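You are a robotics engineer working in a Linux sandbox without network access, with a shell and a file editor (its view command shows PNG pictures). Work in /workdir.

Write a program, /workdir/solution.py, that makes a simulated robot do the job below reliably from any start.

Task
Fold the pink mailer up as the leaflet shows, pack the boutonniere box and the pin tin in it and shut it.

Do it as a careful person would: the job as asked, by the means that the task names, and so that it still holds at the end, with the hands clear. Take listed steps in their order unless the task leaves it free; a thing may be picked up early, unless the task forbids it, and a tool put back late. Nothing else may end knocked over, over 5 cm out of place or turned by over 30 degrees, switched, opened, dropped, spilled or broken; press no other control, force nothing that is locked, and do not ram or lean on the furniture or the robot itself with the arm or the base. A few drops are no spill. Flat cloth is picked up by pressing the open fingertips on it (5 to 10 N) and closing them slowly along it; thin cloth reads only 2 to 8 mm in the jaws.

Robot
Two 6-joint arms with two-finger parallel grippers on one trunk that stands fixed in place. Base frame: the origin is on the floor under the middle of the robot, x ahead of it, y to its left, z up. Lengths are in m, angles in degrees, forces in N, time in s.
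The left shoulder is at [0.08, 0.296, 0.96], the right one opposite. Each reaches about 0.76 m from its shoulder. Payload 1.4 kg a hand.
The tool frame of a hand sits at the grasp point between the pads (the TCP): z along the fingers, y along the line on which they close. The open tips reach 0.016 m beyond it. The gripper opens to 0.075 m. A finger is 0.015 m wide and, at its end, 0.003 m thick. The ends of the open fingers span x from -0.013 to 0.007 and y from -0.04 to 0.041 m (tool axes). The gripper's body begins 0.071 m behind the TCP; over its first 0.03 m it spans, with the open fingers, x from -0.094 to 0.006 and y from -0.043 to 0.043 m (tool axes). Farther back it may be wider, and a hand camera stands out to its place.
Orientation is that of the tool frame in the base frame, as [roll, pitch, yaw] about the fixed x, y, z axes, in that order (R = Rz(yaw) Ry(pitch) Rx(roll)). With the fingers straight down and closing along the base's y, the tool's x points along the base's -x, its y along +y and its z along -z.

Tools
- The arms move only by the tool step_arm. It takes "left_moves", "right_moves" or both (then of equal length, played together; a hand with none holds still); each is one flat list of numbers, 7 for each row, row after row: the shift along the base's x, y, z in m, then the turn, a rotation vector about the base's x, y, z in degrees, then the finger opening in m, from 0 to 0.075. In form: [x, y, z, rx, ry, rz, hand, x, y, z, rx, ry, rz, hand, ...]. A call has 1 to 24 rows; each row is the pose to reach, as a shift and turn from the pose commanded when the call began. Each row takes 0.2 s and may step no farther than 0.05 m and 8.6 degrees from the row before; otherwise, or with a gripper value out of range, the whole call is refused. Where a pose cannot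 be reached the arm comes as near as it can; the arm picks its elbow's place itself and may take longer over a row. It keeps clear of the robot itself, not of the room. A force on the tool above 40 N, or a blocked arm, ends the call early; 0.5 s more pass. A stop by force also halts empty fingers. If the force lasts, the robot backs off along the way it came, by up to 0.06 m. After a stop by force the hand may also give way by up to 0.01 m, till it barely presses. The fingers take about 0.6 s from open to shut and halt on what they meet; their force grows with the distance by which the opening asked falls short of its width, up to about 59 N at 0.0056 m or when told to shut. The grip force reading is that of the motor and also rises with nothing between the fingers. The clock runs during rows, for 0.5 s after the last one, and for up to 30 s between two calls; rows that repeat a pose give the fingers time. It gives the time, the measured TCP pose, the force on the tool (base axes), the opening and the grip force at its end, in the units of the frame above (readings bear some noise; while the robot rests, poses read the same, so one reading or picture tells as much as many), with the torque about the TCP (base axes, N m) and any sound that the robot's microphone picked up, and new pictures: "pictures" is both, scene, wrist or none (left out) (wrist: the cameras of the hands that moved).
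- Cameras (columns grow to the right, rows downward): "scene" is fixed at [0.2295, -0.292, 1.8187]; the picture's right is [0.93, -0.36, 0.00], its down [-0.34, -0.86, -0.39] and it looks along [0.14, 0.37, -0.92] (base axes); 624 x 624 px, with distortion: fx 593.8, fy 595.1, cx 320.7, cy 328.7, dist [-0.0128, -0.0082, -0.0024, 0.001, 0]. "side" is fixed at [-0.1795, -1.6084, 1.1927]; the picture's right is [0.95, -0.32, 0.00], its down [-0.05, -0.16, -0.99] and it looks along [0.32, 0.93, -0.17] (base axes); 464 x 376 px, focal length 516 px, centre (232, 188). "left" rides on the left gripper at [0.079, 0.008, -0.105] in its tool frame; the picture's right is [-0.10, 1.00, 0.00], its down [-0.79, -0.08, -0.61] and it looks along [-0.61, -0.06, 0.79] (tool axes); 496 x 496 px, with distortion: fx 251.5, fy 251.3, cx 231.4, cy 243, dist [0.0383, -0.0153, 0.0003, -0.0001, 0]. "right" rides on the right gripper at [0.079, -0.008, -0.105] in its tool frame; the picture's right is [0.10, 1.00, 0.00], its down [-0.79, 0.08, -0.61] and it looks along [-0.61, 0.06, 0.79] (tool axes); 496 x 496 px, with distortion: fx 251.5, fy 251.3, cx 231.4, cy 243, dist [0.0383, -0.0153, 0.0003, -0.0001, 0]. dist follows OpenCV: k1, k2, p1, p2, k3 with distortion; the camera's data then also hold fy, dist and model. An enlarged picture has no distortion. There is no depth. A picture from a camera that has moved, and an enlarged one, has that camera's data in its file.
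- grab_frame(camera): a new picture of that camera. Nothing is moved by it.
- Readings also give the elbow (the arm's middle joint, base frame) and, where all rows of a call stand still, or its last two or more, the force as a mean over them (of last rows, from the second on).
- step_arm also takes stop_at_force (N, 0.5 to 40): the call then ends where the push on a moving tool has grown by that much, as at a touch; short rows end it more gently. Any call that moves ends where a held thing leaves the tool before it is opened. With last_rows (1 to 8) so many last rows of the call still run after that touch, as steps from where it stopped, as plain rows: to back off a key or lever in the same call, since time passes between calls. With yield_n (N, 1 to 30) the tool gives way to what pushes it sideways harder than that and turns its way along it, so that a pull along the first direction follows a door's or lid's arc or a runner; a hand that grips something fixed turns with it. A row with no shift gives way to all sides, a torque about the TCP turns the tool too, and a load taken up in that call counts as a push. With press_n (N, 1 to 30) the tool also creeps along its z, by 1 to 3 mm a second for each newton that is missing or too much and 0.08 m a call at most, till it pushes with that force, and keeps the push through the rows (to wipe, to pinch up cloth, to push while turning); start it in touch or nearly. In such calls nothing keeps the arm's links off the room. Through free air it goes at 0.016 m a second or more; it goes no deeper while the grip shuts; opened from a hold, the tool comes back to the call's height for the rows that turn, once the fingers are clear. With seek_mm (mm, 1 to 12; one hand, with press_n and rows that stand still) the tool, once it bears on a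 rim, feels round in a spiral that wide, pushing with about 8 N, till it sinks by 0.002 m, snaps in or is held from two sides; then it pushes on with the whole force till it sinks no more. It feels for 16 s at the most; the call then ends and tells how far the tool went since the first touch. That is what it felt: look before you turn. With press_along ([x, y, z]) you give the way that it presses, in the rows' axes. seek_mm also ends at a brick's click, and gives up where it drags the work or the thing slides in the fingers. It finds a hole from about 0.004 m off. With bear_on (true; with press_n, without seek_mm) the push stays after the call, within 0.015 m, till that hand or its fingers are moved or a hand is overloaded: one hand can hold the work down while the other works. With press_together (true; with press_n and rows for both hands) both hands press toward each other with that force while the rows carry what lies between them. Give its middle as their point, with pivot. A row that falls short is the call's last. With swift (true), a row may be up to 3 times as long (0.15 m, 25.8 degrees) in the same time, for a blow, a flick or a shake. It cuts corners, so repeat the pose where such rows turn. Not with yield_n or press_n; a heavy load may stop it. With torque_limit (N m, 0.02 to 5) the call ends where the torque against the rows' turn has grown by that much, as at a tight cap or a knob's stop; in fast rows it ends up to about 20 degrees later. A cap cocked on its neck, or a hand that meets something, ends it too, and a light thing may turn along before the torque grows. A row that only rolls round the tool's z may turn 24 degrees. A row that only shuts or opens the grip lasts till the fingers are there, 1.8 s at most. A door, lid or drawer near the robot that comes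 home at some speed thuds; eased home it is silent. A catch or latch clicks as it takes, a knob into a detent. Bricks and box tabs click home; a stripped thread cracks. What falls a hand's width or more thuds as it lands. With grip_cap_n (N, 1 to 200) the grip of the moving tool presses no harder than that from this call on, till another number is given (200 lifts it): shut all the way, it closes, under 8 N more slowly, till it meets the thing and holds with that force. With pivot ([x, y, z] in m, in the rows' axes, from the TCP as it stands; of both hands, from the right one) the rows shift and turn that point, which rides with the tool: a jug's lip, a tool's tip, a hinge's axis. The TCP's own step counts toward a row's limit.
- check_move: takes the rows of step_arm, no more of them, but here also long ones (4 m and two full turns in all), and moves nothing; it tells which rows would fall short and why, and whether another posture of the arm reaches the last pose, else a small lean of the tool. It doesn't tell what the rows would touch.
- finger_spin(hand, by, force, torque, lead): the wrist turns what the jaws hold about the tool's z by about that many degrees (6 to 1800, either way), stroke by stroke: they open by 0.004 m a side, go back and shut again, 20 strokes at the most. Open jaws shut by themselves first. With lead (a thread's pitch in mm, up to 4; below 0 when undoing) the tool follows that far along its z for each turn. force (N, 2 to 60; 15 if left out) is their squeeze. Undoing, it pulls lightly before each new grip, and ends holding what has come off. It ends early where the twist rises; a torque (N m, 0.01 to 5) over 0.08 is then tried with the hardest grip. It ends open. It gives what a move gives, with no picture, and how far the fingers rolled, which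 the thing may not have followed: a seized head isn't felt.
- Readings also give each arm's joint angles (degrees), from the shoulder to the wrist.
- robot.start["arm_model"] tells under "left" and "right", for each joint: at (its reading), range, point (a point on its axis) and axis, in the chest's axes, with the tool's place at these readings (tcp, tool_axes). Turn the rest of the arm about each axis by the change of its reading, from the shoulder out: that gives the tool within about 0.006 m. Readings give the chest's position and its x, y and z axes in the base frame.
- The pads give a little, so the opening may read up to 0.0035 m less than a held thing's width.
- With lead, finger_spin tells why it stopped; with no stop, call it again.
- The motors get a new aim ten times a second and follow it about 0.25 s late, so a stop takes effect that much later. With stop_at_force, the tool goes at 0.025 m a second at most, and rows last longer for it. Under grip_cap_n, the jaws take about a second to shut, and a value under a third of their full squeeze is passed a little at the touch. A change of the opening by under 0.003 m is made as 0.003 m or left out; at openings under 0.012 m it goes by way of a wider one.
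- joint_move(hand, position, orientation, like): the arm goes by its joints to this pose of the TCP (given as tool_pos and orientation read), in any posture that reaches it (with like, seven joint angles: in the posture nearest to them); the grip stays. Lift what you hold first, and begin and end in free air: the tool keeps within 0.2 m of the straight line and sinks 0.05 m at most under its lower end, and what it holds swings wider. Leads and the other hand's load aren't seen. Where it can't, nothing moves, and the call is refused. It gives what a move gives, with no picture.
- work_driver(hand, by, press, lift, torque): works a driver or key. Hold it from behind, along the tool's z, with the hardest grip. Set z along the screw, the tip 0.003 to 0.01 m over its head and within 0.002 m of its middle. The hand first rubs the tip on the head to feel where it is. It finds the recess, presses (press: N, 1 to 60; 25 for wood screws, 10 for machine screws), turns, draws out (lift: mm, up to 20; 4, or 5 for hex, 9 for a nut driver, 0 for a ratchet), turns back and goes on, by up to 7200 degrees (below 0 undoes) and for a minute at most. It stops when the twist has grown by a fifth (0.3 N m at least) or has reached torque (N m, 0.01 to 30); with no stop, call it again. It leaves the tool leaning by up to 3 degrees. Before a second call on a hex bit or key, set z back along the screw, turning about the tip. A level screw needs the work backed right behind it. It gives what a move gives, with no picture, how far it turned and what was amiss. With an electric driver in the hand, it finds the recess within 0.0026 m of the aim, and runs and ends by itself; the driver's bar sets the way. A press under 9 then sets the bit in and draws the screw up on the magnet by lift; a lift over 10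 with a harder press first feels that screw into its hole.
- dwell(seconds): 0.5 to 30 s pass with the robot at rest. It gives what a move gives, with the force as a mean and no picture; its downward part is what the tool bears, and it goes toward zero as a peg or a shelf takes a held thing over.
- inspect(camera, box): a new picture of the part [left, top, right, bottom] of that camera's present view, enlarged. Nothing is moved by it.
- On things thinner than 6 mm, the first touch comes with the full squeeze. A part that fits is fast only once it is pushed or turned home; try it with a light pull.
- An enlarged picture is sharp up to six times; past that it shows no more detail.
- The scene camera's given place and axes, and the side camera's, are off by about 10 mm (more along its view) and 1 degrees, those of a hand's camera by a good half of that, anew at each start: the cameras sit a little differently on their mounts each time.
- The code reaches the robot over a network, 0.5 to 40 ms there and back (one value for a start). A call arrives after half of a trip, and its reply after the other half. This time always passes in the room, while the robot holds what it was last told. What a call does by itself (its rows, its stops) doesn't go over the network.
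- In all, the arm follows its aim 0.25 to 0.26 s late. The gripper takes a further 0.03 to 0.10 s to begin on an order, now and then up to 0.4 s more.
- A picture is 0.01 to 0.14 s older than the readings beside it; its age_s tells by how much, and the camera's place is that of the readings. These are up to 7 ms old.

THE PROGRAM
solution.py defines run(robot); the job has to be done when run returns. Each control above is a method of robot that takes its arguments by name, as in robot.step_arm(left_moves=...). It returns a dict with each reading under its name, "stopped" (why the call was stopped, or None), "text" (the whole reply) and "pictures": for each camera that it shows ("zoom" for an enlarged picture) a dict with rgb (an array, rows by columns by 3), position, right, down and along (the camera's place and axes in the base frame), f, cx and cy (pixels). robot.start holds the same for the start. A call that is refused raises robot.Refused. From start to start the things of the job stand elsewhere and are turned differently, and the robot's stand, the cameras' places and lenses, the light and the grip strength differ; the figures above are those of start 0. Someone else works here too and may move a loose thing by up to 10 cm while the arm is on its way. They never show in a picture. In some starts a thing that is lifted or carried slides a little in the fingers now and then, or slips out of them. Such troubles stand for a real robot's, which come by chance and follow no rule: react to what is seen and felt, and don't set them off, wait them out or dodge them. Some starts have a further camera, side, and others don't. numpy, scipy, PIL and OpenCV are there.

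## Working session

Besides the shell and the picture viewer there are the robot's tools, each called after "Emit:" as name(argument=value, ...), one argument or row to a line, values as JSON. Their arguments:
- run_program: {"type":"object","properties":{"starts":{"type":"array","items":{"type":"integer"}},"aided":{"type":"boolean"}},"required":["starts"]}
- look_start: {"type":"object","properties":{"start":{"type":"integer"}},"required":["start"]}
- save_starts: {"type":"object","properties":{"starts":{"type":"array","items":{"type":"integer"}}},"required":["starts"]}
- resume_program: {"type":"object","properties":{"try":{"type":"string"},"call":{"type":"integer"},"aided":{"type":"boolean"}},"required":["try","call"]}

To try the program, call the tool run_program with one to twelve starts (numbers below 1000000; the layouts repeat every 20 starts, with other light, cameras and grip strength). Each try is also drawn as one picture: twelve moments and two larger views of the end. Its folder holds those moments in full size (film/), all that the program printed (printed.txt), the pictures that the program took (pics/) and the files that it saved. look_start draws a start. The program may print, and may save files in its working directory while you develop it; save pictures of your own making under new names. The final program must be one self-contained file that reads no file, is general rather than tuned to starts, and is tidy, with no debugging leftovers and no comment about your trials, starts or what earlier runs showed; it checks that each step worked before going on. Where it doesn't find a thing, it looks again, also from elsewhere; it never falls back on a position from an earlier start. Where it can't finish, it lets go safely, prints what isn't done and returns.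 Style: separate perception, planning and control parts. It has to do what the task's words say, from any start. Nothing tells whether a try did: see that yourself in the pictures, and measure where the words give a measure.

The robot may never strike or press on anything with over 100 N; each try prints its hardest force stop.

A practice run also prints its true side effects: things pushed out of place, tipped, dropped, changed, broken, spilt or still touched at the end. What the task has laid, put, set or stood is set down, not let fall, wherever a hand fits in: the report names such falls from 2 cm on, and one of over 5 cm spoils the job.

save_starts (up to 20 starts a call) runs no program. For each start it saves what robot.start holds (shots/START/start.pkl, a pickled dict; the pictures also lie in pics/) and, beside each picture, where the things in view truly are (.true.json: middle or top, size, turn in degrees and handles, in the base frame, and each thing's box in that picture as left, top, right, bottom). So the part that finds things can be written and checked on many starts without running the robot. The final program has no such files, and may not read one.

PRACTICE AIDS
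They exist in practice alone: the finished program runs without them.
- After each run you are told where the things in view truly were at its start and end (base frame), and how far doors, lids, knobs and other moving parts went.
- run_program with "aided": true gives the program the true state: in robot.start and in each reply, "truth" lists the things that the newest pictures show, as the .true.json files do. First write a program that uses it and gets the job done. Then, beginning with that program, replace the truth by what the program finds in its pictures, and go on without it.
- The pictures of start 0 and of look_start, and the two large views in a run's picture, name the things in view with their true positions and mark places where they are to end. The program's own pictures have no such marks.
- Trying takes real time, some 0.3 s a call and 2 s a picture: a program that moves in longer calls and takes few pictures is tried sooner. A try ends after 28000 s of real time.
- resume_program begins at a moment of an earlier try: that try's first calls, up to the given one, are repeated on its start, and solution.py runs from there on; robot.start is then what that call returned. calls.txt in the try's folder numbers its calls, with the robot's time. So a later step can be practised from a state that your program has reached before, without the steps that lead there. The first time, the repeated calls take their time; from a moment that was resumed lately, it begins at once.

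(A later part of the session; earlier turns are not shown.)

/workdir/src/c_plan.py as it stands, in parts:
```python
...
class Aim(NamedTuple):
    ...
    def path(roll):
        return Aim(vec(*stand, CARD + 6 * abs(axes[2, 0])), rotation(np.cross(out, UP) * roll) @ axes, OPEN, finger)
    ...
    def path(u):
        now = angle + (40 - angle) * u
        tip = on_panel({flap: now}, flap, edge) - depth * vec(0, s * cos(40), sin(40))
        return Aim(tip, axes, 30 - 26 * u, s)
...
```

```bash
cd /workdir && cat src/c_plan.py
```

```text
from b_percept import *

# ======================================================================================
# Planning
# ======================================================================================

WORLD = vec(0, 0, 0)


class Aim(NamedTuple):
    """Where the fingertips are to be, in the frame of the mailer unless another is named.
    finger picks the pad on that side of the tool's y, or with 0 the point between the two;
    jaws is the opening to ask for where it is to fall short of the width."""
    tip: np.ndarray
    axes: np.ndarray
    width: float = 0.0
    finger: int = 0
    force: tuple = (0, 0, 0)
    jaws: float = None

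    def plus(self, *shift):
        return self._replace(tip=self.tip + shift)

    def back(self, distance):
        return self._replace(tip=self.tip - self.axes[:, 2] * distance)

    def level(self, z):
        return self._replace(tip=vec(*self.tip[:2], z))

    def pushing(self, force):
        return self._replace(force=tuple(force))

    def opened(self, width):
        return self._replace(width=width, jaws=None)

    def tool(self, frame):
        """The TCP and the tool's axes in the base frame."""
        R = rz(frame[2]) @ self.axes
        return to_world(frame, self.tip) - R @ [0, self.finger * self.width / 2, TIP], R

    def hand(self, frame):
        p, R = self.tool(frame)
        return p + (hand_points(self.width) + TIP * UP) @ R.T


def sin(a):
    return np.sin(np.radians(a))


def cos(a):
    return np.cos(np.radians(a))


def standoff(axes, normal):
    """From a face to the middle of a fingertip whose corner touches it."""
    return normal * (6 * abs(axes[:, 0] @ normal) + 2 * abs(axes[:, 1] @ normal))


def near_finger(axes):
    """Which finger is nearer to the robot when the jaws close along X."""
    return -int(np.sign(axes[0, 1]))


def side_of(flap):
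    return LEFT if flap[0] == "l" else RIGHT


# ---- Fingertip paths. Pads stick to card, so each path follows the arc of what it touches.


def prise_path(flap, hand, back):
    """One fingertip stands inside a flat flap's hinge, the other pinches the flap's cut edge,
    and the hand rolls about the first. Gives the path over the roll, and the span pinched."""
    if flap == "F":
        stand, out, axes, span = (-51.5, 45 * SIDE[hand]), vec(-1, 0, 0), jaws_along(hand, 10), 69.5
    else:
        s = SIDE[side_of(flap)]
        stand, span = ((187, 63.5 * s), 69.3) if flap[1] == "W" else ((0, 153.5 * s), 68.7)
        out, axes = vec(0, s, 0), jaws_across(hand, back)
    finger = -int(np.sign(axes[:, 1] @ out))

    def path(roll):
        return Aim(vec(*stand, CARD + 6 * abs(axes[2, 0])), rotation(np.cross(out, UP) * roll) @ axes, OPEN, finger)
    return path, span


def scoop_path(flap, angle, back):
    """The lower finger goes under a raised side flap and lifts it between the closing jaws."""
    hand = side_of(flap)
    s, axes = SIDE[hand], jaws_across(hand, back, 50)
    edge = vec(187, 132.8 * s, 0) if flap[1] == "W" else vec(0, 222.2 * s, 0)
    depth = np.clip((on_panel({flap: angle}, flap, edge)[2] - 8) / sin(40), 6, 24)

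    def path(u):
        now = angle + (40 - angle) * u
        tip = on_panel({flap: now}, flap, edge) - depth * vec(0, s * cos(40), sin(40))
        return Aim(tip, axes, 30 - 26 * u, s)
    return path


def lid_path(hand, radius, y, back):
    """A shut finger behind the lid, round the back wall's hinge; it comes inward to y at first."""
    def path(a):
        inward = np.interp(a, [18, 45], y) * SIDE[hand]
        return Aim(vec(56.4 + radius * cos(a) + 7 * sin(a), inward, radius * sin(a) - 3 * cos(a)),
                   jaws_across(hand, back, 55))
    return path


def behind_lid(hand, wall):
    """For a back wall that leans at an angle: the path, the place beside it, and where it starts."""
    path, start = lid_path(hand, 85, (55, 55), 9), wall - 15
    return path, path(start).plus(0, 135 * SIDE[hand], 0), start


def under_wing(hand):
    return [Aim(vec(x, y * SIDE[hand], z), jaws_across(hand, 5, 55))
            for x, y, z in ((180, 150, 8), (177, 118, 7.5), (173, 103, 9), (163, 88, 16))]


def front_path(hand, angle):
    """The nearer finger under the front wall's edge, then on its face, round its hinge."""
    axes, y = jaws_along(hand, 28, 28), 60 * SIDE[hand]
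    depth = min((on_panel({"F": angle}, "F", [-121, y, 0])[2] - 10) / -axes[2, 2], 20)

    def path(a):
        if a < 62:
            tip = on_panel({"F": a}, "F", [-121, y, 0]) + axes[:, 2] * depth
        else:
            tip = on_panel({"F": a}, "F", [-121 + depth * cos(28), y + axes[1, 2] * depth, 0])
        return Aim(tip, axes, np.interp(a, [30, 70], [36, 22]), near_finger(axes))
    return path


EAR_POSTURES = {
    "F": ([-22, 10, 60, 120, 160], [(38, 38, -35), (28, 40, -35), (18, 40, -42), (14, 42, -42), (4, 42, -42)]),
    "B": ([-15, 30, 90, 120, 160], [(-12, 48, 35), (-8, 50, 25), (8, 60, 0), (20, 63, 0), (33, 66, 0)]),
}


def ear_path(hand, wall, angles):
    """A shut finger on an ear's outer face; the postures (yaw, lean out, roll) clear the walls."""
    ear, s, (stages, postures) = hand[0] + wall + "E", SIDE[hand], EAR_POSTURES[wall]

    def path(a):
        now = {ear: a, wall: np.interp(a, [0, 40, 90, 150], [angles[wall], 87, 87, 80])}
        yaw, out, roll = (np.interp(a, stages, column) * s for column in zip(*postures))
        axes = rz(yaw) @ rx(-out) @ rz(-roll) @ DOWN
        tip = on_panel(now, ear, [76.4 if wall == "B" else -76.4, 129 * s, 0])
        return Aim(tip + standoff(axes, outside(now, ear)), axes)
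    return path


def wall_path(hand, radius, stages):
    """The inboard finger on the inner wall's outer face, radius from its hinge. Each stage:
    the angles of outer wall, top and inner wall, the hand's lean out and back, its opening."""
    s, names = SIDE[hand], [hand[0] + k for k in "OTI"]

    def path(u):
        *folds, out, back, width = blend(stages, u)
        now, axes = dict(zip(names, folds)), jaws_across(hand, back, out)
        slant, depth = max(0, 100 - out - sum(folds)), 62 - radius
        tip = on_panel(now, names[2], [-12, s * (222.2 - depth * cos(slant)), -depth * sin(slant)])
        tip = tip + standoff(axes, outside(now, names[2]))
        return Aim(vec(*tip[:2], max(tip[2], 8)), axes, width, -s)
    return path


def raise_stages(inner):
    return [(0, 0, inner, 50, 0, 0), (15, 4, inner + 8, 50, 0, 0), (40, 8, inner + 13, 50, 10, 0),
            (65, 8, inner + 13, 50, 15, 0), (88, 8, inner + 13, 48, 20, 0)]


def crease_stages(outer, top, inner):
    """There and back again: the way back leads to where the wall springs."""
    j = inner + 8
    return [(outer - 8, top, inner, 50, 15, 0), (outer, top, inner, 50, 15, 0),
            ((outer + 90) / 2, top + 5, j, 50, 15, 0), (90, top + 10, j, 50, 15, 0), (90, max(40, top + 15), j, 48, 18, 0),
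            (90, max(60, top + 20), j, 42, 20, 0), (90, 80, j, 35, 22, 0), (90, 98, j, 30, 22, 0),
            (90, 75, j, 35, 22, 0), (75, 60, j - 5, 45, 18, 0), (60, 55, inner, 50, 15, 0),
            (45, 50, inner, 50, 15, 0), (35, 45, inner, 50, 15, 0)]


def roll_stages(outer, top, inner):
    return [(outer - 8, top, inner, 42, 20, 75), (outer, top, inner, 42, 20, 75),
            ((outer + 90) / 2, top + 5, inner + 4, 38, 22, 75), (88, top + 10, inner + 8, 32, 25, 75),
            (90, 78, inner + 16, 26, 28, 75), (90, 84, max(54, inner + 20), 20, 30, 64),
            (90, 84, max(72, inner + 24), 12, 30, 44), (90, 80, 86, 7, 30, 28), (90, 76, 96, 4, 30, 18)]


def unwing_path(hand, angles):
    """A shut finger pushes a wing that stands in the side wall's way back past flat."""
    wing = hand[0] + "W"

    def path(u):
        now = {"B": angles["B"], "L": angles["L"] - 22 * u, wing: angles[wing] + (-20 - angles[wing]) * u}
        return Aim(on_panel(now, wing, [187, 122 * SIDE[hand], 2 * CARD]), jaws_along(hand, 55, 20))
    return path


def wing_path(hand, angles):
    """The nearer finger folds a wing of the upright lid; the other then comes behind the lid."""
    wing, axes = hand[0] + "W", jaws_along(hand, 58, -2)

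    def path(a):
        give = np.interp(a, [0, 20, 60, 100, 130, 160], [0, 10, 7, 0, -2, 0])
        now = {"B": angles["B"], "L": angles["L"] + give, wing: a}
        tip = on_panel(now, wing, [186, 117.3 * SIDE[hand], 0]) + standoff(axes, outside(now, wing))
        behind = on_panel(now, "L", [186, 0, 0])[0] + np.interp(a, [90, 125, 145], [25, 10, 0])
        return Aim(tip, axes, np.clip(behind - tip[0], 10, OPEN), near_finger(axes))
    return path


def tuck_grip(hand, lid, tuck):
    """Both pads flat on the tuck."""
    tip = on_panel({"B": 90, "L": lid, "K": tuck}, "K", [265.8, 25 * SIDE[hand], CARD / 2])
    return Aim(tip, ry(-lid - tuck) @ jaws_along(hand, 45))


def shut_path(hand, lid, tuck):
    """The nearer finger folds the tuck past square while the other comes behind the lid; pinched
    so, the lid swings down and the tuck passes inside the front wall. Each stage: the angles
    of lid and tuck, the rear finger's gap, and the pushes of the two fingers."""
    def least(floor, more):
        return max(floor, lid + more)

    stages = [(lid, tuck, 22, 0, 0), (lid + 7, tuck + 8, 18, 1.5, 0), (least(12, 8), max(78, tuck + 14), 14, 3, 0),
              (least(11, 7), max(92, tuck + 20), 9, 3.5, 0), (least(9, 5), 108, 4, 3.5, 0),
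              (least(9, 5), 126, 0, 3.5, 3), (least(25, 8), 126, 0, 3.5, 8), (least(40, 10), 126, 0, 3.5, 8),
              (52, 124, 0, 3.5, 8), (62, 120, 0, 3.5, 8), (70, 114, 0, 3.5, 8)]

    def path(u):
        swing, fold, gap, front, rear = blend(stages, u)
        now = {"B": 90.5, "L": swing, "K": fold}
        tip = on_panel(now, "K", [269.8, -5 * SIDE[hand], 0])
        span = on_panel(now, "L", [203.8, 0, -gap]) - tip
        back = np.clip(np.degrees(np.arctan2(span[2], span[0])), -8, 46)
        axes, normal = jaws_along(hand, 45, back), outside(now, "L")
        width = min(OPEN, span @ normal / (vec(cos(back), 0, sin(back)) @ normal))
        return Aim(tip + 4.2 * vec(-sin(back), 0, cos(back)), axes, width, near_finger(axes),
                   tuple(-outside(now, "K") * front - normal * rear))
    return path


def lid_home_path(hand, width):
    """The rear finger takes the lid on down while the other swings clear of the front wall."""
    def path(a):
        now = {"B": 90.5, "L": a}
        axes, normal = jaws_along(hand, 45, np.interp(a, [70, 78], [46, 4])), outside(now, "L")
        return Aim(on_panel(now, "L", [203.8, -5 * SIDE[hand], 0]) + normal * 3, axes,
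                   np.interp(a, [70, 78], [width, 54]), -near_finger(axes), tuple(-normal * 5))
    return path


# ---- Room for the hands, and where things are to lie


def thing_points(thing, pose):
    rim = thing.rim()[0]
    return to_world(pose, np.vstack([rim, rim + thing.height * UP]))


def grasp(thing, place, yaw, back):
    return Aim(vec(*place[:2], thing.hold), rz(yaw) @ jaws_across(thing.packer, back), OPEN)


def raised(pose, angles):
    """The points of the card that stand up from the table, or None."""
    points = card_points(pose, angles)
    points = points[points[:, 2] > TABLE + 35]
    return points if len(points) else None


def near_pose(pose, goal, shift, turn):
    return norm((pose - goal)[:2]) < shift and abs(pose[2] - goal[2]) < turn


def glide(start, goal, count):
    """Poses on the straight way from one to another."""
    return [start + (goal - start) * u for u in np.linspace(0, 1, count)]


class Slide(NamedTuple):
    """How the flat blank is brought before the robot: the flap that serves as its handle, the
    hand that prises it, the leans back for prising and for holding, and where it is slid to."""
    flap: str
    priser: str
    prise_back: float
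    hold_back: float
    goal: np.ndarray


class Planner:
    """Chooses postures and places from the arms' reach and the map of the table."""

    def __init__(self, chains, room):
        self.chains, self.room = chains, room
        self.home = vec(425, np.clip(room.right + 255, -10, 45), 0)

    def margin(self, hand, aim, frame, obstacles=None):
        """The least room in mm that a pose leaves, with a degree of joint range counted as two."""
        points = aim.hand(frame)
        trunk = norm(np.c_[points[:, 0] - 150, np.abs(points[:, 2] - 850) - 22].clip(0), 1).min()
        rooms = [2 * self.chains[hand].slack(*aim.tool(frame)), trunk - 12, self.room.clearance(points).min()]
        if obstacles is not None:
            rooms.append(norm(points[:, None] - obstacles[None], 2).min() - 12)
        return min(rooms)

    def farthest(self, start, goal, angles, aims=()):
        """The goal, drawn back toward the robot till card and hands clear the leaflet all the way."""
        def room(pose):
            points = to_world(pose, np.vstack([on_panel(angles, k, corner_points(k)) for k in ("K", "lW", "rW")]))
            return self.room.clearance(np.vstack([points, *(aim.hand(pose) for aim in aims)])).min()

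        goal, need = goal.copy(), min(8, room(start) - 2)
        while goal[0] > 275 and min(map(room, glide(start, goal, 8)[1:])) < need:
            goal[0] -= 5
        return goal

    def best_back(self, hand, aims, backs, liked, obstacles=None):
        """Of the leans back, the one that leaves most room; aims gives (aim, frame) pairs for one."""
        rooms = [min(self.margin(hand, aim, frame, obstacles) for aim, frame in aims(back)) for back in backs]
        return max((min(room, 30) - abs(back - liked) / 6, back) for room, back in zip(rooms, backs))

    def prise(self, flap, pose, angles):
        """Room, lean back and hand for prising a flap."""
        def aims(back):
            return [(prise_path(flap, hand, back)[0](roll), pose) for roll in (-3, 16, 34)]

        choices = []
        for hand in SIDE:
            room, back = self.best_back(hand, aims, (-10, 0, 10, 20, 30, 38), 12, raised(pose, angles))
            choices.append((room - 3 * (hand != side_of(flap)), back, hand))
        return max(choices)

    def slides(self, pose, goal, angles, flaps):
        """The ways to slide the mailer by one of some flaps, each with the room it leaves, best first."""
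        def aims(back):
            path = scoop_path(flap, 20, back)
            return [(path(0).plus(0, 25 * SIDE[side_of(flap)], 0), pose), (path(1), pose), (path(1), goal)]

        choices = []
        for flap in flaps:
            room, prise_back, priser = self.prise(flap, pose, angles)
            hold_room, hold_back = self.best_back(side_of(flap), aims, (-8, 0, 8, 16), 4)
            choices.append((min(room, hold_room), Slide(flap, priser, prise_back, hold_back, goal)))
        return sorted(choices, key=lambda choice: -choice[0])

    def arrange(self, pose, lifter, places):
        """How to bring the flat blank before the robot, or None if it lies there, and the places to
        which things must first be moved. The right wing is the last choice, as the box needs that side."""
        goal = self.farthest(pose, vec(370, *self.home[1:]), {})
        placed, plans = near_pose(pose, goal, 22, 5), []
        flaps = [lifter[0] + "W"] if placed else ["lW", "lI", "rI", "rW"]
        for room, slide in self.slides(pose, pose if placed else goal, {}, flaps):
            area = self.work_area(pose, slide)
            moves = {thing: next(self.parking(thing, area), None)
                     for thing, place in places.items() if not self.may_stay(thing, place, area)}
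            merit = min(room, 16) - sum(2 if spot is not None else 25 for spot in moves.values()) - 6 * (slide.flap == "rW")
            plans.append((merit, None if placed else slide, {k: v for k, v in moves.items() if v is not None}))
        return max(plans, key=lambda plan: plan[0])[1:]

    def work_area(self, pose, slide):
        """Signed distance from all that the blank and the fingers sweep close above the table."""
        swept = np.zeros(self.room.bare.shape, np.uint8)
        way, wing = glide(pose, slide.goal, 12), side_of(slide.flap) if slide.flap[1] == "W" else LEFT
        for place in way + glide(slide.goal, self.home, 6):
            for name in NAMES:
                if place[0] <= max(pose[0], slide.goal[0]) or "L" not in lineage(name):
                    self.room.paint(swept, to_world(place, corner_points(name)))
        scoop = scoop_path(slide.flap, 20, slide.hold_back)
        aims = [(scoop(1), place) for place in way] + [(under_wing(wing)[0], slide.goal)]
        aims += [(scoop(0).plus(0, 25 * SIDE[side_of(slide.flap)], 0), pose),
                 (prise_path(slide.flap, slide.priser, slide.prise_back)[0](0), pose),
                 (prise_path(wing[0] + "W", wing, 30)[0](0), slide.goal)]
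        for hand in SIDE:
            aims.append((wall_path(hand, 49, raise_stages(16))(0).plus(0, 20 * SIDE[hand], 0), self.home))
        for aim, frame in aims:
            points = aim.hand(frame)
            self.room.paint(swept, points[points[:, 2] < TABLE + 36])
        return self.room.distances(swept == 0)

    def grasps(self, thing, pose, backs, obstacles=None):
        """Grasps of a thing, best first: room, yaw and lean back."""
        hand, found = thing.packer, []
        for yaw in range(-100, 101, 20) if thing.round else [wrap(pose[2], 180) + k for k in (-180, 0, 180)]:
            for back in backs if abs(yaw) < 150 else []:
                aim = grasp(thing, pose, yaw, back)
                room = min(self.margin(hand, aim.plus(0, 0, up), WORLD, obstacles) for up in (0, 70))
                found.append((min(room, 25) - abs(yaw) / 30 - abs(back - 20) / 30, yaw, back))
        return sorted(found, reverse=True)

    def is_far(self, thing, pose):
        return norm(pose[:2] - self.chains[thing.packer].points[1, :2]) > 525

    def hook(self, thing, pose):
        """Fingertips behind a thing, and where they draw it to."""
        away = np.r_[pose[:2] - self.chains[thing.packer].points[1, :2], 0]
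        yaw = np.degrees(np.arctan2(away[1], away[0]))
        yaw += 0 if thing.round else wrap(pose[2] - yaw, 90)
        depth = to_local((*pose[:2], yaw), thing_points(thing, pose))[:, 0].max()
        hook = Aim(vec(*pose[:2], 11) + rz(yaw)[:, 0] * (depth + 30), rz(yaw) @ jaws_across(thing.packer, 40), 32)
        return hook, hook.plus(*away * -75 / norm(away))

    def standing_card(self):
        angles = dict.fromkeys(HINGES, 90) | dict.fromkeys(("L", "K", "lW", "rW"), 0)
        return card_points(self.home, angles)

    def may_stay(self, thing, pose, area):
        """Whether a thing lies out of the way and can be packed from there."""
        return (self.room.read(area, thing_points(thing, pose)).min() > 2
                and self.grasps(thing, pose, [35], self.standing_card())[0][0] > 4)

    def parking(self, thing, area):
        """Places for a thing beside the mailer, from the handiest on."""
        s, support = SIDE[thing.packer], self.room.distances(self.room.bare)
        spots = np.array([(x, self.home[1] + s * y, yaw) for x in range(300, 661, 12) for y in range(165, 400, 12)
                          for yaw in ([0] if thing.round else (0, 30, -30))], float)
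        costs = norm(spots - [550, self.home[1] + s * 235, 0], 1)
        for i, spot in enumerate(spots):
            rim = to_world(spot, thing.rim()[0][::3])
            room = min(self.room.read(area, rim).min() - 4, self.room.read(support, rim).min())
            costs[i] += 8 * max(0, 14 - room) if room > 0 else np.inf
        for i in np.argsort(costs)[:60]:
            if costs[i] < np.inf and self.grasps(thing, spots[i], [35], self.standing_card())[0][0] > 10:
                yield spots[i]
```

```bash
cd /workdir && cat src/a_models.py
```

```text
"""Fold the pink mailer, pack the boutonniere box and the pin tin in it, and shut it.

Parts: models (card, hand, arm), perception (one filter over cameras, arms and hinges),
planning (room, grasps, fingertip paths), control (arm motion) and the job's steps.
Lengths are in mm and angles in degrees; metres appear only where the robot is called.
"""
import re
from contextlib import contextmanager
from copy import copy
from typing import NamedTuple

import cv2
import numpy as np

# ======================================================================================
# Models
# ======================================================================================

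TABLE = 730.0
LEFT, RIGHT = "left", "right"
SIDE = {LEFT: 1, RIGHT: -1}
OTHER = {LEFT: RIGHT, RIGHT: LEFT}
UP = np.array([0.0, 0.0, 1.0])
DOWN = np.diag([-1.0, 1.0, -1.0])
TIP = 16.0
OPEN = 75.0


def vec(*values):
    return np.array(values, float)


def norm(v, axis=None):
    return np.linalg.norm(v, axis=axis)


def rotation(v):
    return cv2.Rodrigues(np.radians(np.asarray(v, float)))[0]


def rotvec(R):
    return np.degrees(cv2.Rodrigues(R)[0].ravel())


def rx(a):
    return rotation([a, 0, 0])


def ry(a):
    return rotation([0, a, 0])


def rz(a):
    return rotation([0, 0, a])


def wrap(a, period=360.0):
    return (a + period / 2) % period - period / 2


def blend(table, u):
    """The row of a table at the fractional index u."""
    return [np.interp(u, range(len(table)), column) for column in zip(*table)]


def jaws_across(hand, back=0, out=0):
    """Jaws close along Y; the hand leans back toward the robot and out to its own side."""
    return rx(-out * SIDE[hand]) @ ry(-back) @ DOWN


def jaws_along(hand, out=0, back=0):
    """Jaws close along X with the camera outboard; the hand leans out and back."""
    return ry(-back) @ rx(-out * SIDE[hand]) @ rz(-90 * SIDE[hand]) @ DOWN


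# The card, in the mailer's frame: origin under the middle of the base, X toward the lid.
# F front wall, B back wall, L lid, K tuck; with l or r before them: FE and BE ears,
# O outer wall, T wall top, I inner wall, W wing. Each: parent, hinge point, way out, outline.
CARD = 3.0


def _panels():
    def whole(half):
        return half + [(x, -y) for x, y in half[::-1]]

    panels = {
        "base": (None, (0, 0), (1, 0), whole([(56.4, 88.3), (-56.4, 88.3)])),
        "F": ("base", (-56.4, 0), (-1, 0), whole([(-56.4, 85), (-121, 85)])),
        "B": ("base", (56.4, 0), (1, 0), whole([(56.4, 85), (121.9, 85)])),
        "L": ("B", (121.9, 0), (1, 0), whole([(121.9, 77.3), (231.8, 77.3)])),
        "K": ("L", (231.8, 0), (1, 0),
              whole([(231.8, 72.4), (270, 72.4), (280, 69.7), (287.3, 62.4), (290, 52.4)])),
    }
    ear = [(59.2, 85), (119.2, 85), (117.3, 112), (103, 137), (63.3, 137), (59.2, 133)]
    flaps = [
        ("FE", "F", 85, [(-x, y) for x, y in ear]),
        ("BE", "B", 85, ear),
        ("O", "base", 88.3, [(57.7, 88.3), (57.7, 153.3), (-57.7, 153.3), (-57.7, 88.3)]),
        ("T", "O", 153.3, [(53.6, 153.3), (53.6, 160.3), (-53.6, 160.3), (-53.6, 153.3)]),
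        ("I", "T", 160.3, [(53.6, 160.3), (50.6, 222.2), (-50.6, 222.2), (-53.6, 160.3)]),
        ("W", "L", 77.3, [(224.5, 77.3), (204.5, 132.8), (170.5, 132.8), (146.5, 115.8),
                          (136.7, 105.3), (129.6, 94.7), (125.8, 84.3), (124.5, 77.3)]),
    ]
    for hand, s in SIDE.items():
        for name, parent, y, outline in flaps:
            parent = parent if parent in panels else hand[0] + parent
            panels[hand[0] + name] = (parent, (0, y * s), (0, s), [(a, b * s) for a, b in outline])
    return panels


PANELS = _panels()
NAMES = list(PANELS)
HINGES = NAMES[1:]
PIVOT = {k: vec(*p[1], CARD / 2) for k, p in PANELS.items()}
AXIS = {k: np.cross([*p[2], 0], UP) for k, p in PANELS.items()}


def lineage(name):
    return [] if name == "base" else lineage(PANELS[name][0]) + [name]


def panel_frame(angles, name):
    """Rotation and shift that take a panel from the flat blank to its folded place."""
    R, t = np.eye(3), np.zeros(3)
    for k in lineage(name):
        fold = rotation(AXIS[k] * angles.get(k, 0))
        R, t = R @ fold, t + R @ (PIVOT[k] - fold @ PIVOT[k])
    return R, t


def on_panel(angles, name, point):
    R, t = panel_frame(angles, name)
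    return np.asarray(point, float) @ R.T + t


def outside(angles, name):
    """The normal of the face that lies on the table in the blank."""
    return -panel_frame(angles, name)[0][:, 2]


def face_points(name, spacing=12.0):
    """A grid of points that lies well inside a panel of the flat blank."""
    corners = np.array(PANELS[name][3], np.float32)
    low, high = corners.min(0) + 4, corners.max(0) - 3
    grid = np.mgrid[low[0]:high[0]:spacing, low[1]:high[1]:spacing].reshape(2, -1).T
    inside = [(*p, CARD / 2) for p in grid if cv2.pointPolygonTest(corners, tuple(p), True) > 3]
    return np.array(inside, float).reshape(-1, 3)


def to_world(pose, points):
    """Points given in the frame of something that lies on the table at x, y and a heading."""
    return np.asarray(points, float) @ rz(pose[2]).T + [pose[0], pose[1], TABLE]


def to_local(pose, points):
    return (np.asarray(points, float) - [pose[0], pose[1], TABLE]) @ rz(pose[2])


def corner_points(name):
    return np.array([(*corner, CARD / 2) for corner in PANELS[name][3]], float)


CARD_POINTS = {name: np.vstack([face_points(name), corner_points(name)]) for name in NAMES}


def card_points(pose, angles):
    return to_world(pose, np.vstack([on_panel(angles, name, CARD_POINTS[name]) for name in NAMES]))


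class Thing(NamedTuple):
    """Something to pack: its size, how high above its foot it is held, and where it goes."""
    name: str
    length: float
    width: float
    height: float
    hold: float
    packer: str
    berth: tuple

    @property
    def round(self):
        return self.length == self.width

    def rim(self, grow=0.0):
        """Points round its foot, with their outward normals."""
        if self.round:
            out = np.array([rz(a)[:, 0] for a in range(0, 360, 12)])
            return out * (self.width / 2 + grow), out
        a, b = self.length / 2 + grow, self.width / 2 + grow
        rows = [(u * a, s * b, 0, 0, s, 0) for s in (1, -1) for u in np.linspace(-0.92, 0.92, 14)]
        rows += [(s * a, u * b, 0, s, 0, 0) for s in (1, -1) for u in np.linspace(-0.85, 0.85, 8)]
        return np.hsplit(np.array(rows, float), 2)


BOX = Thing("boutonniere box", 90, 46, 24, 11, RIGHT, (3, -27))
TIN = Thing("pin tin", 48, 48, 18, 7, LEFT, (0, 28))


def hand_points(width):
    """Points on the gripper, its camera and the wrist, in tool axes from between the tips."""
    points = []
    for d in (0, 8, 16, 28, 40, 49, 58, 70):
        flare = np.interp(d, [0, 40, 58], [6, 46, 94])
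        y = width / 2 + np.interp(d, [0, 28, 70], [2, 7, 25])
        points += [(x, s * y, -d) for x in np.linspace(-flare, 6, int(flare / 15) + 2) for s in (1, -1)]
    points += [(x, y, -d) for d in (80, 105) for x in (-94, -60, -27, 6) for y in (-42, 0, 42)]
    points += [(-44 + 36 * np.cos(a), 36 * np.sin(a), -d)
               for d in range(130, 261, 32) for a in np.arange(6) * np.pi / 3]
    points += [(x, y, -d) for x in (65, 105) for y in (-20, 20) for d in (118, 152)]
    return np.array(points, float)


class Chain:
    """Kinematics of one arm, from the robot's own description."""

    MOVING = [0, 1, 3, 4, 5, 6]
    STIFFNESS = vec(280, 380, 280, 19, 15, 10)
    MASSES = vec(1.2, 1.0, 0.4, 0.4, 0.6)

    def __init__(self, start, hand):
        model = start["arm_model"][hand]
        chest = vec(*start["chest position"]) * 1000
        self.rest = np.array(model["at"])[self.MOVING]
        self.limits = np.array(model["range"])[self.MOVING]
        self.points = np.array(model["point"])[self.MOVING] * 1000 + chest
        axes = np.array(model["axis"])[self.MOVING]
        self.axes = axes / norm(axes, 1)[:, None]
        self.tcp = np.array(model["tcp"]) * 1000 + chest
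        self.tool = rotation(rotvec(np.array(model["tool_axes"], float).T))

    def forward(self, q):
        """The tool's place and axes, and each joint's point and axis."""
        R, t, points, axes = np.eye(3), np.zeros(3), [], []
        for point, axis, angle in zip(self.points, self.axes, q - self.rest):
            points.append(R @ point + t)
            axes.append(R @ axis)
            step = rotation(axis * angle)
            R, t = R @ step, t + R @ (point - step @ point)
        return R @ self.tcp + t, R @ self.tool, np.array(points), np.array(axes)

    def inverse(self, p, R, q=None):
        """Joint angles for a pose, and what is left of the error."""
        if q is None:
            reach = p - self.points[1]
            q = vec(-np.degrees(np.arctan2(reach[1], reach[0])), 50, 70, 60, 90, 0)
        for _ in range(40):
            here, axes_here, points, axes = self.forward(q)
            error = np.r_[p - here, 200 * np.radians(rotvec(R @ axes_here.T))]
            if norm(error) < 0.2:
                break
            J = np.vstack([np.cross(axes, here - points).T, 200 * axes.T])
            step = np.degrees(np.linalg.solve(J.T @ J + 10 * np.eye(6), J.T @ error))
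            q = np.clip(q + step * min(1, 20 / np.abs(step).max()), *self.limits.T)
        return q, norm(error)

    def slack(self, p, R):
        """Degrees left to the nearest joint limit or to a stretched elbow; negative out of reach."""
        q, error = self.inverse(p, R)
        return min((q - self.limits[:, 0]).min(), (self.limits[:, 1] - q).min(), q[2] - 12) - error / 2

    def weight(self, q):
        """Gravity's torque on each joint in N m."""
        p, R, points, axes = self.forward(q)
        centres = np.vstack([(points[1:4] + points[2:5]) / 2, points[5], p + R @ [-40, 0, -100]])
        levers = np.cross(centres[None] - points[:, None], -9.8e-3 * UP)
        borne = np.arange(5)[None] >= np.arange(6)[:, None] - 1
        return np.einsum("jk,jkc,jc->j", borne * self.MASSES, levers, axes)

    def shifted(self, q, change, p, R):
        """The pose p, R as it moves when the joints change."""
        p0, R0 = self.forward(q)[:2]
        p1, R1 = self.forward(q + change)[:2]
        return p + p1 - p0, R1 @ R0.T @ R

    def give(self, q, point, force):
        """How far the soft joints must be aimed past q to push with a force at a point."""
        points, axes = self.forward(q)[2:]
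        return np.degrees(np.cross(axes, point - points) @ force / 1000 / self.STIFFNESS)
```

```bash
cd /workdir && cat > solution.py <<'E'
import sys
sys.path.insert(0,'/workdir')
import dev
def run(robot):
    dev.run(robot)
E
sed -n 1,330p src/b_percept.py
```

```text
from a_models import *

# ======================================================================================
# Perception
# ======================================================================================


def read_arm(reply, hand):
    """Joint angles, TCP and tool axes as the motors report them."""
    roll, pitch, yaw = reply[hand + "_orientation"]
    return (np.array(reply[hand + "_joint angles"])[Chain.MOVING],
            np.array(reply[hand + "_tool_pos"]) * 1000, rz(yaw) @ ry(pitch) @ rx(roll))


def sample(image, uv):
    uv = np.asarray(uv, np.float32)
    grid = uv if uv.ndim == 3 else uv[:, None]
    values = cv2.remap(image, grid[..., 0], grid[..., 1], cv2.INTER_LINEAR)
    return values if uv.ndim == 3 else values[:, 0]


class View:
    """One picture with its lens, its colour classes and the readings beside it."""

    def __init__(self, camera, picture, reply):
        self.hand = camera if camera in SIDE else None
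        self.arm = read_arm(reply, camera) if self.hand else None
        self.width = reply[camera + "_width"] * 1000 if self.hand else None
        self.given = (np.array(picture["position"]) * 1000,
                      rotation(rotvec(np.array([picture[k] for k in ("right", "down", "along")], float).T)))
        self.position, self.axes = self.given
        self.focal = vec(picture["f"], picture.get("fy", picture["f"]))
        self.centre = vec(picture["cx"], picture["cy"])
        self.distortion = picture.get("dist", [0] * 5)
        self.size = vec(*picture["rgb"].shape[1::-1])
        self.rgb = cv2.GaussianBlur(picture["rgb"].astype(np.float32), (0, 0), 0.7)
        r, g, b = cv2.split(self.rgb)
        total = r + g + b + 30
        self.magenta = r + b - 2 * g
        self.pink = np.clip((self.magenta / total - 0.035) / 0.08, 0, 1)
        self.wood = np.clip(((g - b) / total - 0.035) / 0.04, 0, 1) * (1 - self.pink)
        known = self.pink + self.wood > 0.7
        self.light = total / (np.median(total[known]) if known.any() else total.mean())
        plain = np.clip(1 - 1.5 * (self.pink + self.wood), 0, 1)
        self.robot = plain * np.clip((0.72 - self.light) / 0.1, 0, 1) if self.hand else plain
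        table = self.wood > 0.7 if (self.wood > 0.7).any() else total > 0
        self.blue = (b + 10) / (np.median(b[table]) + 10)
        self.warm = np.clip(1 + ((r - g) / total - np.median(((r - g) / total)[table])) / 0.08, -0.3, 1.1)
        self.white = np.clip((self.blue - 1.25) / 0.35, 0, 1) * (1 - self.pink)

    def carried(self, reply):
        """This view's lens at the place to which the hand has since carried it."""
        view = copy(self)
        if self.hand:
            view.arm = read_arm(reply, self.hand)
            turn = view.arm[2] @ self.arm[2].T
            view.given = view.arm[1] + turn @ (self.given[0] - self.arm[1]), turn @ self.given[1]
        return view

    def local(self, points):
        return (np.atleast_2d(points) - self.position) @ self.axes

    def project(self, points):
        """Pixels of points; those behind the camera or far off its axis land outside."""
        d = self.local(points)
        x, y = (d[:, :2] / np.maximum(d[:, 2:], 1e-3)).clip(-2, 2).T
        k1, k2, p1, p2, k3 = self.distortion
        r = np.minimum(x * x + y * y, 3)
        gain = 1 + r * (k1 + r * (k2 + r * k3))
        bent = np.c_[x * gain + 2 * p1 * x * y + p2 * (r + 2 * x * x),
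                     y * gain + p1 * (r + 2 * y * y) + 2 * p2 * x * y]
        return self.centre + self.focal * bent

    def holds(self, uv, border=3):
        return ((uv > border) & (uv < self.size - 1 - border)).all(-1)

    def pull(self, points, normals):
        """How each point's pixel moves along its normal per mm of the point's motion."""
        d = self.local(points)
        n = normals * self.focal / d[:, 2:]
        return np.c_[n, -(n * d[:, :2]).sum(1) / d[:, 2]] @ self.axes.T

    def from_above(self, image, xs, ys, z=TABLE):
        """An image resampled on a level grid; rows follow x and columns y."""
        grid = np.stack(np.broadcast_arrays(xs[:, None], ys[None], z), -1)
        return sample(image, self.project(grid.reshape(-1, 3)).reshape(len(xs), len(ys), 2))

    def cast(self, points, z=TABLE):
        """Where the rays through points meet a level plane."""
        rays = points - self.position
        return (self.position + rays * ((z - self.position[2]) / rays[:, 2:]))[:, :2]


class Outline:
    """Sample points on the card's cut edges and folds, and which of them a camera sees."""

    SPACING = 4.5

    def __init__(self):
        rows, self.bounds = [], []
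        for index, (name, (parent, _, _, corners)) in enumerate(PANELS.items()):
            a = np.array(corners, float)
            b = np.roll(a, -1, 0)
            out = (b - a)[:, ::-1] * [1, -1] / norm(b - a, 1)[:, None]
            out *= np.sign(((a - a.mean(0)) * out).sum(1))[:, None]
            self.bounds.append((out, (a * out).sum(1)))
            children = [k for k in HINGES if PANELS[k][0] == name]
            for p, q, n in zip(a, b, out):
                fold = parent is not None and self._along(name, p, q)
                if any(self._along(k, p, q) for k in children):
                    continue
                count = int((norm(q - p) - 3) / self.SPACING)
                for u in (np.arange(count) + 1) / (count + 1):
                    point = p + (q - p) * u
                    if not self._irregular(name, point):
                        rows.append((*point, CARD / 2, *n, 0, index, fold))
        rows = np.array(rows, float)
        self.points, self.out = rows[:, :3], rows[:, 3:6]
        self.panel, self.fold = rows[:, 6].astype(int), rows[:, 7] > 0
        self.parent = np.array([NAMES.index(PANELS[k][0] or "base") for k in NAMES])[self.panel]
        self.moved_by = np.array([[h in lineage(k) for h in HINGES] for k in NAMES])

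    @staticmethod
    def _along(hinge, p, q):
        return all(abs((c - PIVOT[hinge][:2]) @ PANELS[hinge][2]) < 0.1 for c in (p, q))

    @staticmethod
    def _irregular(name, point):
        """The thumb notch and the tabs, which the convex outlines leave out."""
        x, y = np.abs(point)
        return (name == "F" and x > 120 and y < 14) or (name[-1] == "I" and y > 222 and 17 < x < 43)

    def _hits(self, frames, eye, points, skip, margin):
        """For each ray from the eye through a point: the nearest panel hit, as a part of the way."""
        nearest = np.full(len(points), np.inf)
        for index, ((R, t), (normals, offsets)) in enumerate(zip(frames, self.bounds)):
            start, rays = (eye - t) @ R, (points - eye) @ R
            for z in (0.0, CARD):
                part = (z - start[2]) / np.where(np.abs(rays[:, 2]) < 1e-6, 1e-6, rays[:, 2])
                flat = start[:2] + part[:, None] * rays[:, :2]
                inside = (flat @ normals.T < offsets + margin).all(1) & (part > 0)
                inside &= (skip != index).all(0)
                nearest = np.where(inside, np.minimum(nearest, part), nearest)
        return nearest

    def edges(self, frames, view, panels=None):
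        """Where the picture should step from pink to not pink: points, pixels, the way of the
        step, the width of the cut edge beyond it in pixels, and each point's panel."""
        pick = np.ones(len(self.panel), bool) if panels is None else np.isin(self.panel, panels)
        panel, parent, fold = self.panel[pick], self.parent[pick], self.fold[pick]
        Rs, ts = (np.array(part) for part in zip(*frames))
        mid = np.einsum("nij,nj->ni", Rs[panel], self.points[pick]) + ts[panel]
        out, up = np.einsum("nij,nj->ni", Rs[panel], self.out[pick]), Rs[panel, :, 2]
        to_eye = view.position - mid
        distance = norm(to_eye, 1)
        scale = view.focal[0] / distance
        across = np.cross(np.cross(out, up), to_eye)
        across /= norm(across, 1)[:, None] + 1e-9
        face, cut = (up * to_eye).sum(1), (out * to_eye).sum(1)
        across *= np.sign((across * out).sum(1) + 1e-9)[:, None]
        band = CARD * np.abs((across * up).sum(1)) * scale * (cut > 0) * ~fold
        face_seen = np.abs((across * out).sum(1)) * scale > 0.06
        half = np.sign(face)[:, None] * up * CARD / 2
        rounds = fold & (face * (Rs[parent, :, 2] * to_eye).sum(1) < 0)

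        near = np.where(fold[:, None], mid + across * CARD / 2, mid + half)
        far = mid - half
        skip = np.array([panel, np.where(fold, parent, panel)])
        hidden = self._hits(frames, view.position, near, skip, 1.5) < 1 - 5 / distance
        beyond = np.where((band > 0)[:, None], far, near) + across * (1.5 / scale)[:, None]
        backed = self._hits(frames, view.position, beyond, skip, 0.0)
        hidden |= backed < 1 - 5 / distance
        backed = np.isfinite(backed)
        first = ~hidden & face_seen & (~fold | rounds) & ((band > 1.2) | ~backed)
        second = ~hidden & (band > 1.8) & backed

        points = np.vstack([near[first], far[second]])
        ways = np.vstack([across[first], -across[second]])
        along = np.cross(out, up)
        uv = view.project(points)
        tangent = view.project(points + np.vstack([along[first], along[second]])) - uv
        normals = tangent[:, ::-1] * [1, -1] / (norm(tangent, 1)[:, None] + 1e-9)
        normals *= np.sign(((view.project(points + ways) - uv) * normals).sum(1))[:, None]
        keep = view.holds(uv) & (view.local(points)[:, 2] > 40)
        keep &= norm(tangent, 1) > 0.25 * np.r_[scale[first], scale[second]]
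        found = points, uv, normals, np.r_[band[first], band[second]], np.r_[panel[first], panel[second]]
        return [part[keep] for part in found]


def find_steps(view, uv, normals, band, reach):
    """Search along each normal for a step from pink; gives offsets and whether one was found."""
    offsets = np.arange(-np.ceil(reach.max()) - 3, np.ceil(reach.max()) + 3.1, 0.5)
    line = uv[:, None] + normals[:, None] * offsets[None, :, None]
    pink, magenta = sample(view.pink, line), sample(view.magenta, line)
    offsets, line = offsets[6:-6], line[:, 6:-6]
    inner = (pink[:, :-12] + pink[:, 2:-10] + pink[:, 4:-8]) / 3
    outer = np.minimum(pink[:, 8:-4], pink[:, 10:-2])
    slope = (magenta[:, 5:-7] - magenta[:, 7:-5]) / (np.abs(magenta[:, 2:-10]) + 12)
    past = line + normals[:, None] * (band[:, None, None] + 4)
    valid = (inner > 0.6) & (outer < 0.6) & (sample(view.robot, past) < 0.5) & view.holds(line)
    ratio = offsets[None] / reach[:, None]
    score = np.where(valid & (np.abs(ratio) <= 1), (inner - outer) * slope.clip(0, 0.8) * (1 - 0.5 * ratio ** 2), 0)
    best = score.argmax(1).clip(1, len(offsets) - 2)
    rows = np.arange(len(best))
    a, b, c = (slope[rows, best + i] for i in (-1, 0, 1))
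    fine = np.where(2 * b > a + c, 0.25 * (c - a) / np.maximum(2 * b - a - c, 1e-6), 0).clip(-0.5, 0.5)
    return offsets[best] + fine, score[rows, best] > 0.06


def find_fingertip(view, uv, radius=20, zoom=4):
    """The top of the dark finger near a pixel, if it stands out from what is behind it."""
    u, v = np.round(uv).astype(int)
    patch = cv2.resize(view.light[v - radius:v + 2 * radius, u - radius:u + radius], None,
                       fx=zoom, fy=zoom, interpolation=cv2.INTER_CUBIC)
    dark, bright = np.percentile(patch[-10 * zoom:], 15), np.median(patch[:zoom * radius])
    labels = cv2.connectedComponents((patch < (dark + bright) / 2).astype(np.uint8))[1]
    if bright < 1.4 * dark or not labels[-1].any():
        return None
    rows, columns = np.nonzero(labels == np.bincount(labels[-1][labels[-1] > 0]).argmax())
    if rows.min() == 0:
        return None
    column = columns[rows < rows.min() + 2 * zoom].mean()
    return vec(u - radius + (column + 0.5) / zoom - 0.5, v - radius + rows.min() / zoom - 0.5)


class Belief:
    """Iterated Kalman filter over the mailer's pose and hinges, the scene camera's pose and,
    for each arm, its camera mount, joint offsets, sag, footing and a local remainder."""

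    POSE, HINGE, SCENE = slice(0, 3), slice(3, 19), slice(19, 25)
    ARM = {LEFT: 25, RIGHT: 55}
    LOCAL = vec(0.7, 0.7, 0.7, 0.18, 0.18, 0.18)

    def __init__(self, chains):
        self.chains, self.outline, self.faces = chains, Outline(), [face_points(k) for k in NAMES]
        arm = np.r_[[4] * 3, [0.6] * 3, [1.7] * 6, [0.3, 0.3, 0.3, 0.6, 0.6, 0.6], [3] * 3, [0.4] * 3, self.LOCAL]
        spread = np.r_[50, 50, 20, [0.05] * 16, [10] * 3, [0.8] * 3, arm, arm]
        self.x, self.P = np.zeros(len(spread)), np.diag(spread ** 2)
        self.seen_at = {hand: chain.rest for hand, chain in chains.items()}

    def clone(self):
        twin = copy(self)
        twin.adopt(self)
        return twin

    def adopt(self, other):
        self.x, self.P, self.seen_at = other.x.copy(), other.P.copy(), dict(other.seen_at)

    # ---- what is believed

    @property
    def angles(self):
        return dict(zip(HINGES, self.x[self.HINGE]))

    @property
    def pose(self):
        return self.x[self.POSE].copy()

    def frames(self, x):
        angles, heading, origin = dict(zip(HINGES, x[self.HINGE])), rz(x[2]), vec(x[0], x[1], TABLE)
        return [(heading @ R, origin + heading @ t) for R, t in (panel_frame(angles, k) for k in NAMES)]

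    def _parts(self, hand, x):
        return x[self.ARM[hand]:self.ARM[hand] + 30].reshape(5, 6)

    def _nearness(self, hand, q):
        return np.exp(-norm(q - self.seen_at[hand]) / 40)

    def true_tool(self, hand, q, p, R, x=None):
        """Where the tool really is when the motors read q, p and R."""
        chain = self.chains[hand]
        _, offsets, sag, footing, local = self._parts(hand, self.x if x is None else x)
        p, R = chain.shifted(q, offsets + sag * chain.weight(q), p, R)
        local = local * self._nearness(hand, q)
        lean = rotation(footing[3:])
        p = chain.points[0] + lean @ (p - chain.points[0]) + footing[:3] + local[:3]
        return p, rotation(local[3:]) @ lean @ R

    def place(self, view, x=None):
        """Give a view its believed pose; returns how that pose (shift, turn in rad) follows the state."""
        x = self.x if x is None else x
        position, axes = view.given
        G, radian = np.zeros((6, len(x))), np.pi / 180
        if view.hand is None:
            view.position, view.axes = position + x[self.SCENE][:3], rotation(x[self.SCENE][3:]) @ axes
            G[:, self.SCENE] = np.diag([1, 1, 1, radian, radian, radian])
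            return G
        q, p, R = view.arm
        chain, mount = self.chains[view.hand], self._parts(view.hand, x)[0]
        tool, tool_axes = self.true_tool(view.hand, q, p, R, x)
        view.position = tool + tool_axes @ (R.T @ (position - p) + mount[:3])
        view.axes = tool_axes @ rotation(mount[3:]) @ R.T @ axes

        def turns(about, spin):
            return np.vstack([np.cross(spin, view.position - about).T, spin.T]) * radian

        def shifts(ways):
            return np.vstack([ways, np.zeros((3, 3))])

        joints = turns(*chain.forward(q)[2:])
        G[:, self.ARM[view.hand]:self.ARM[view.hand] + 30] = np.hstack([
            shifts(tool_axes), turns(view.position, tool_axes.T), joints, joints * chain.weight(q),
            shifts(np.eye(3)), turns(chain.points[0], np.eye(3)), shifts(np.eye(3)), turns(tool, np.eye(3))])
        return G

    # ---- what the robot's own actions are expected to change

    def _reset(self, index, value, spread):
        self.P[index, :] = self.P[:, index] = 0
        self.x[index], self.P[index, index] = value, spread ** 2

    def expect(self, hinge, angle, spread):
        self._reset(3 + HINGES.index(hinge), angle, spread)

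    def expect_pose(self, pose, shift, turn):
        for index, (value, spread) in enumerate(zip(pose, (shift, shift, turn))):
            self._reset(index, value, spread)

    def loosen(self, shift=0.0, turn=0.0, **hinges):
        self.P[self.POSE, self.POSE] += np.diag([shift ** 2, shift ** 2, turn ** 2])
        for hinge, spread in hinges.items():
            index = 3 + HINGES.index(hinge)
            self.P[index, index] += spread ** 2

    def spread(self, hinge):
        index = 3 + HINGES.index(hinge)
        return np.sqrt(self.P[index, index])

    def _renew_local(self, view, loaded, keep):
        part = slice(self.ARM[view.hand] + 24, self.ARM[view.hand] + 30)
```

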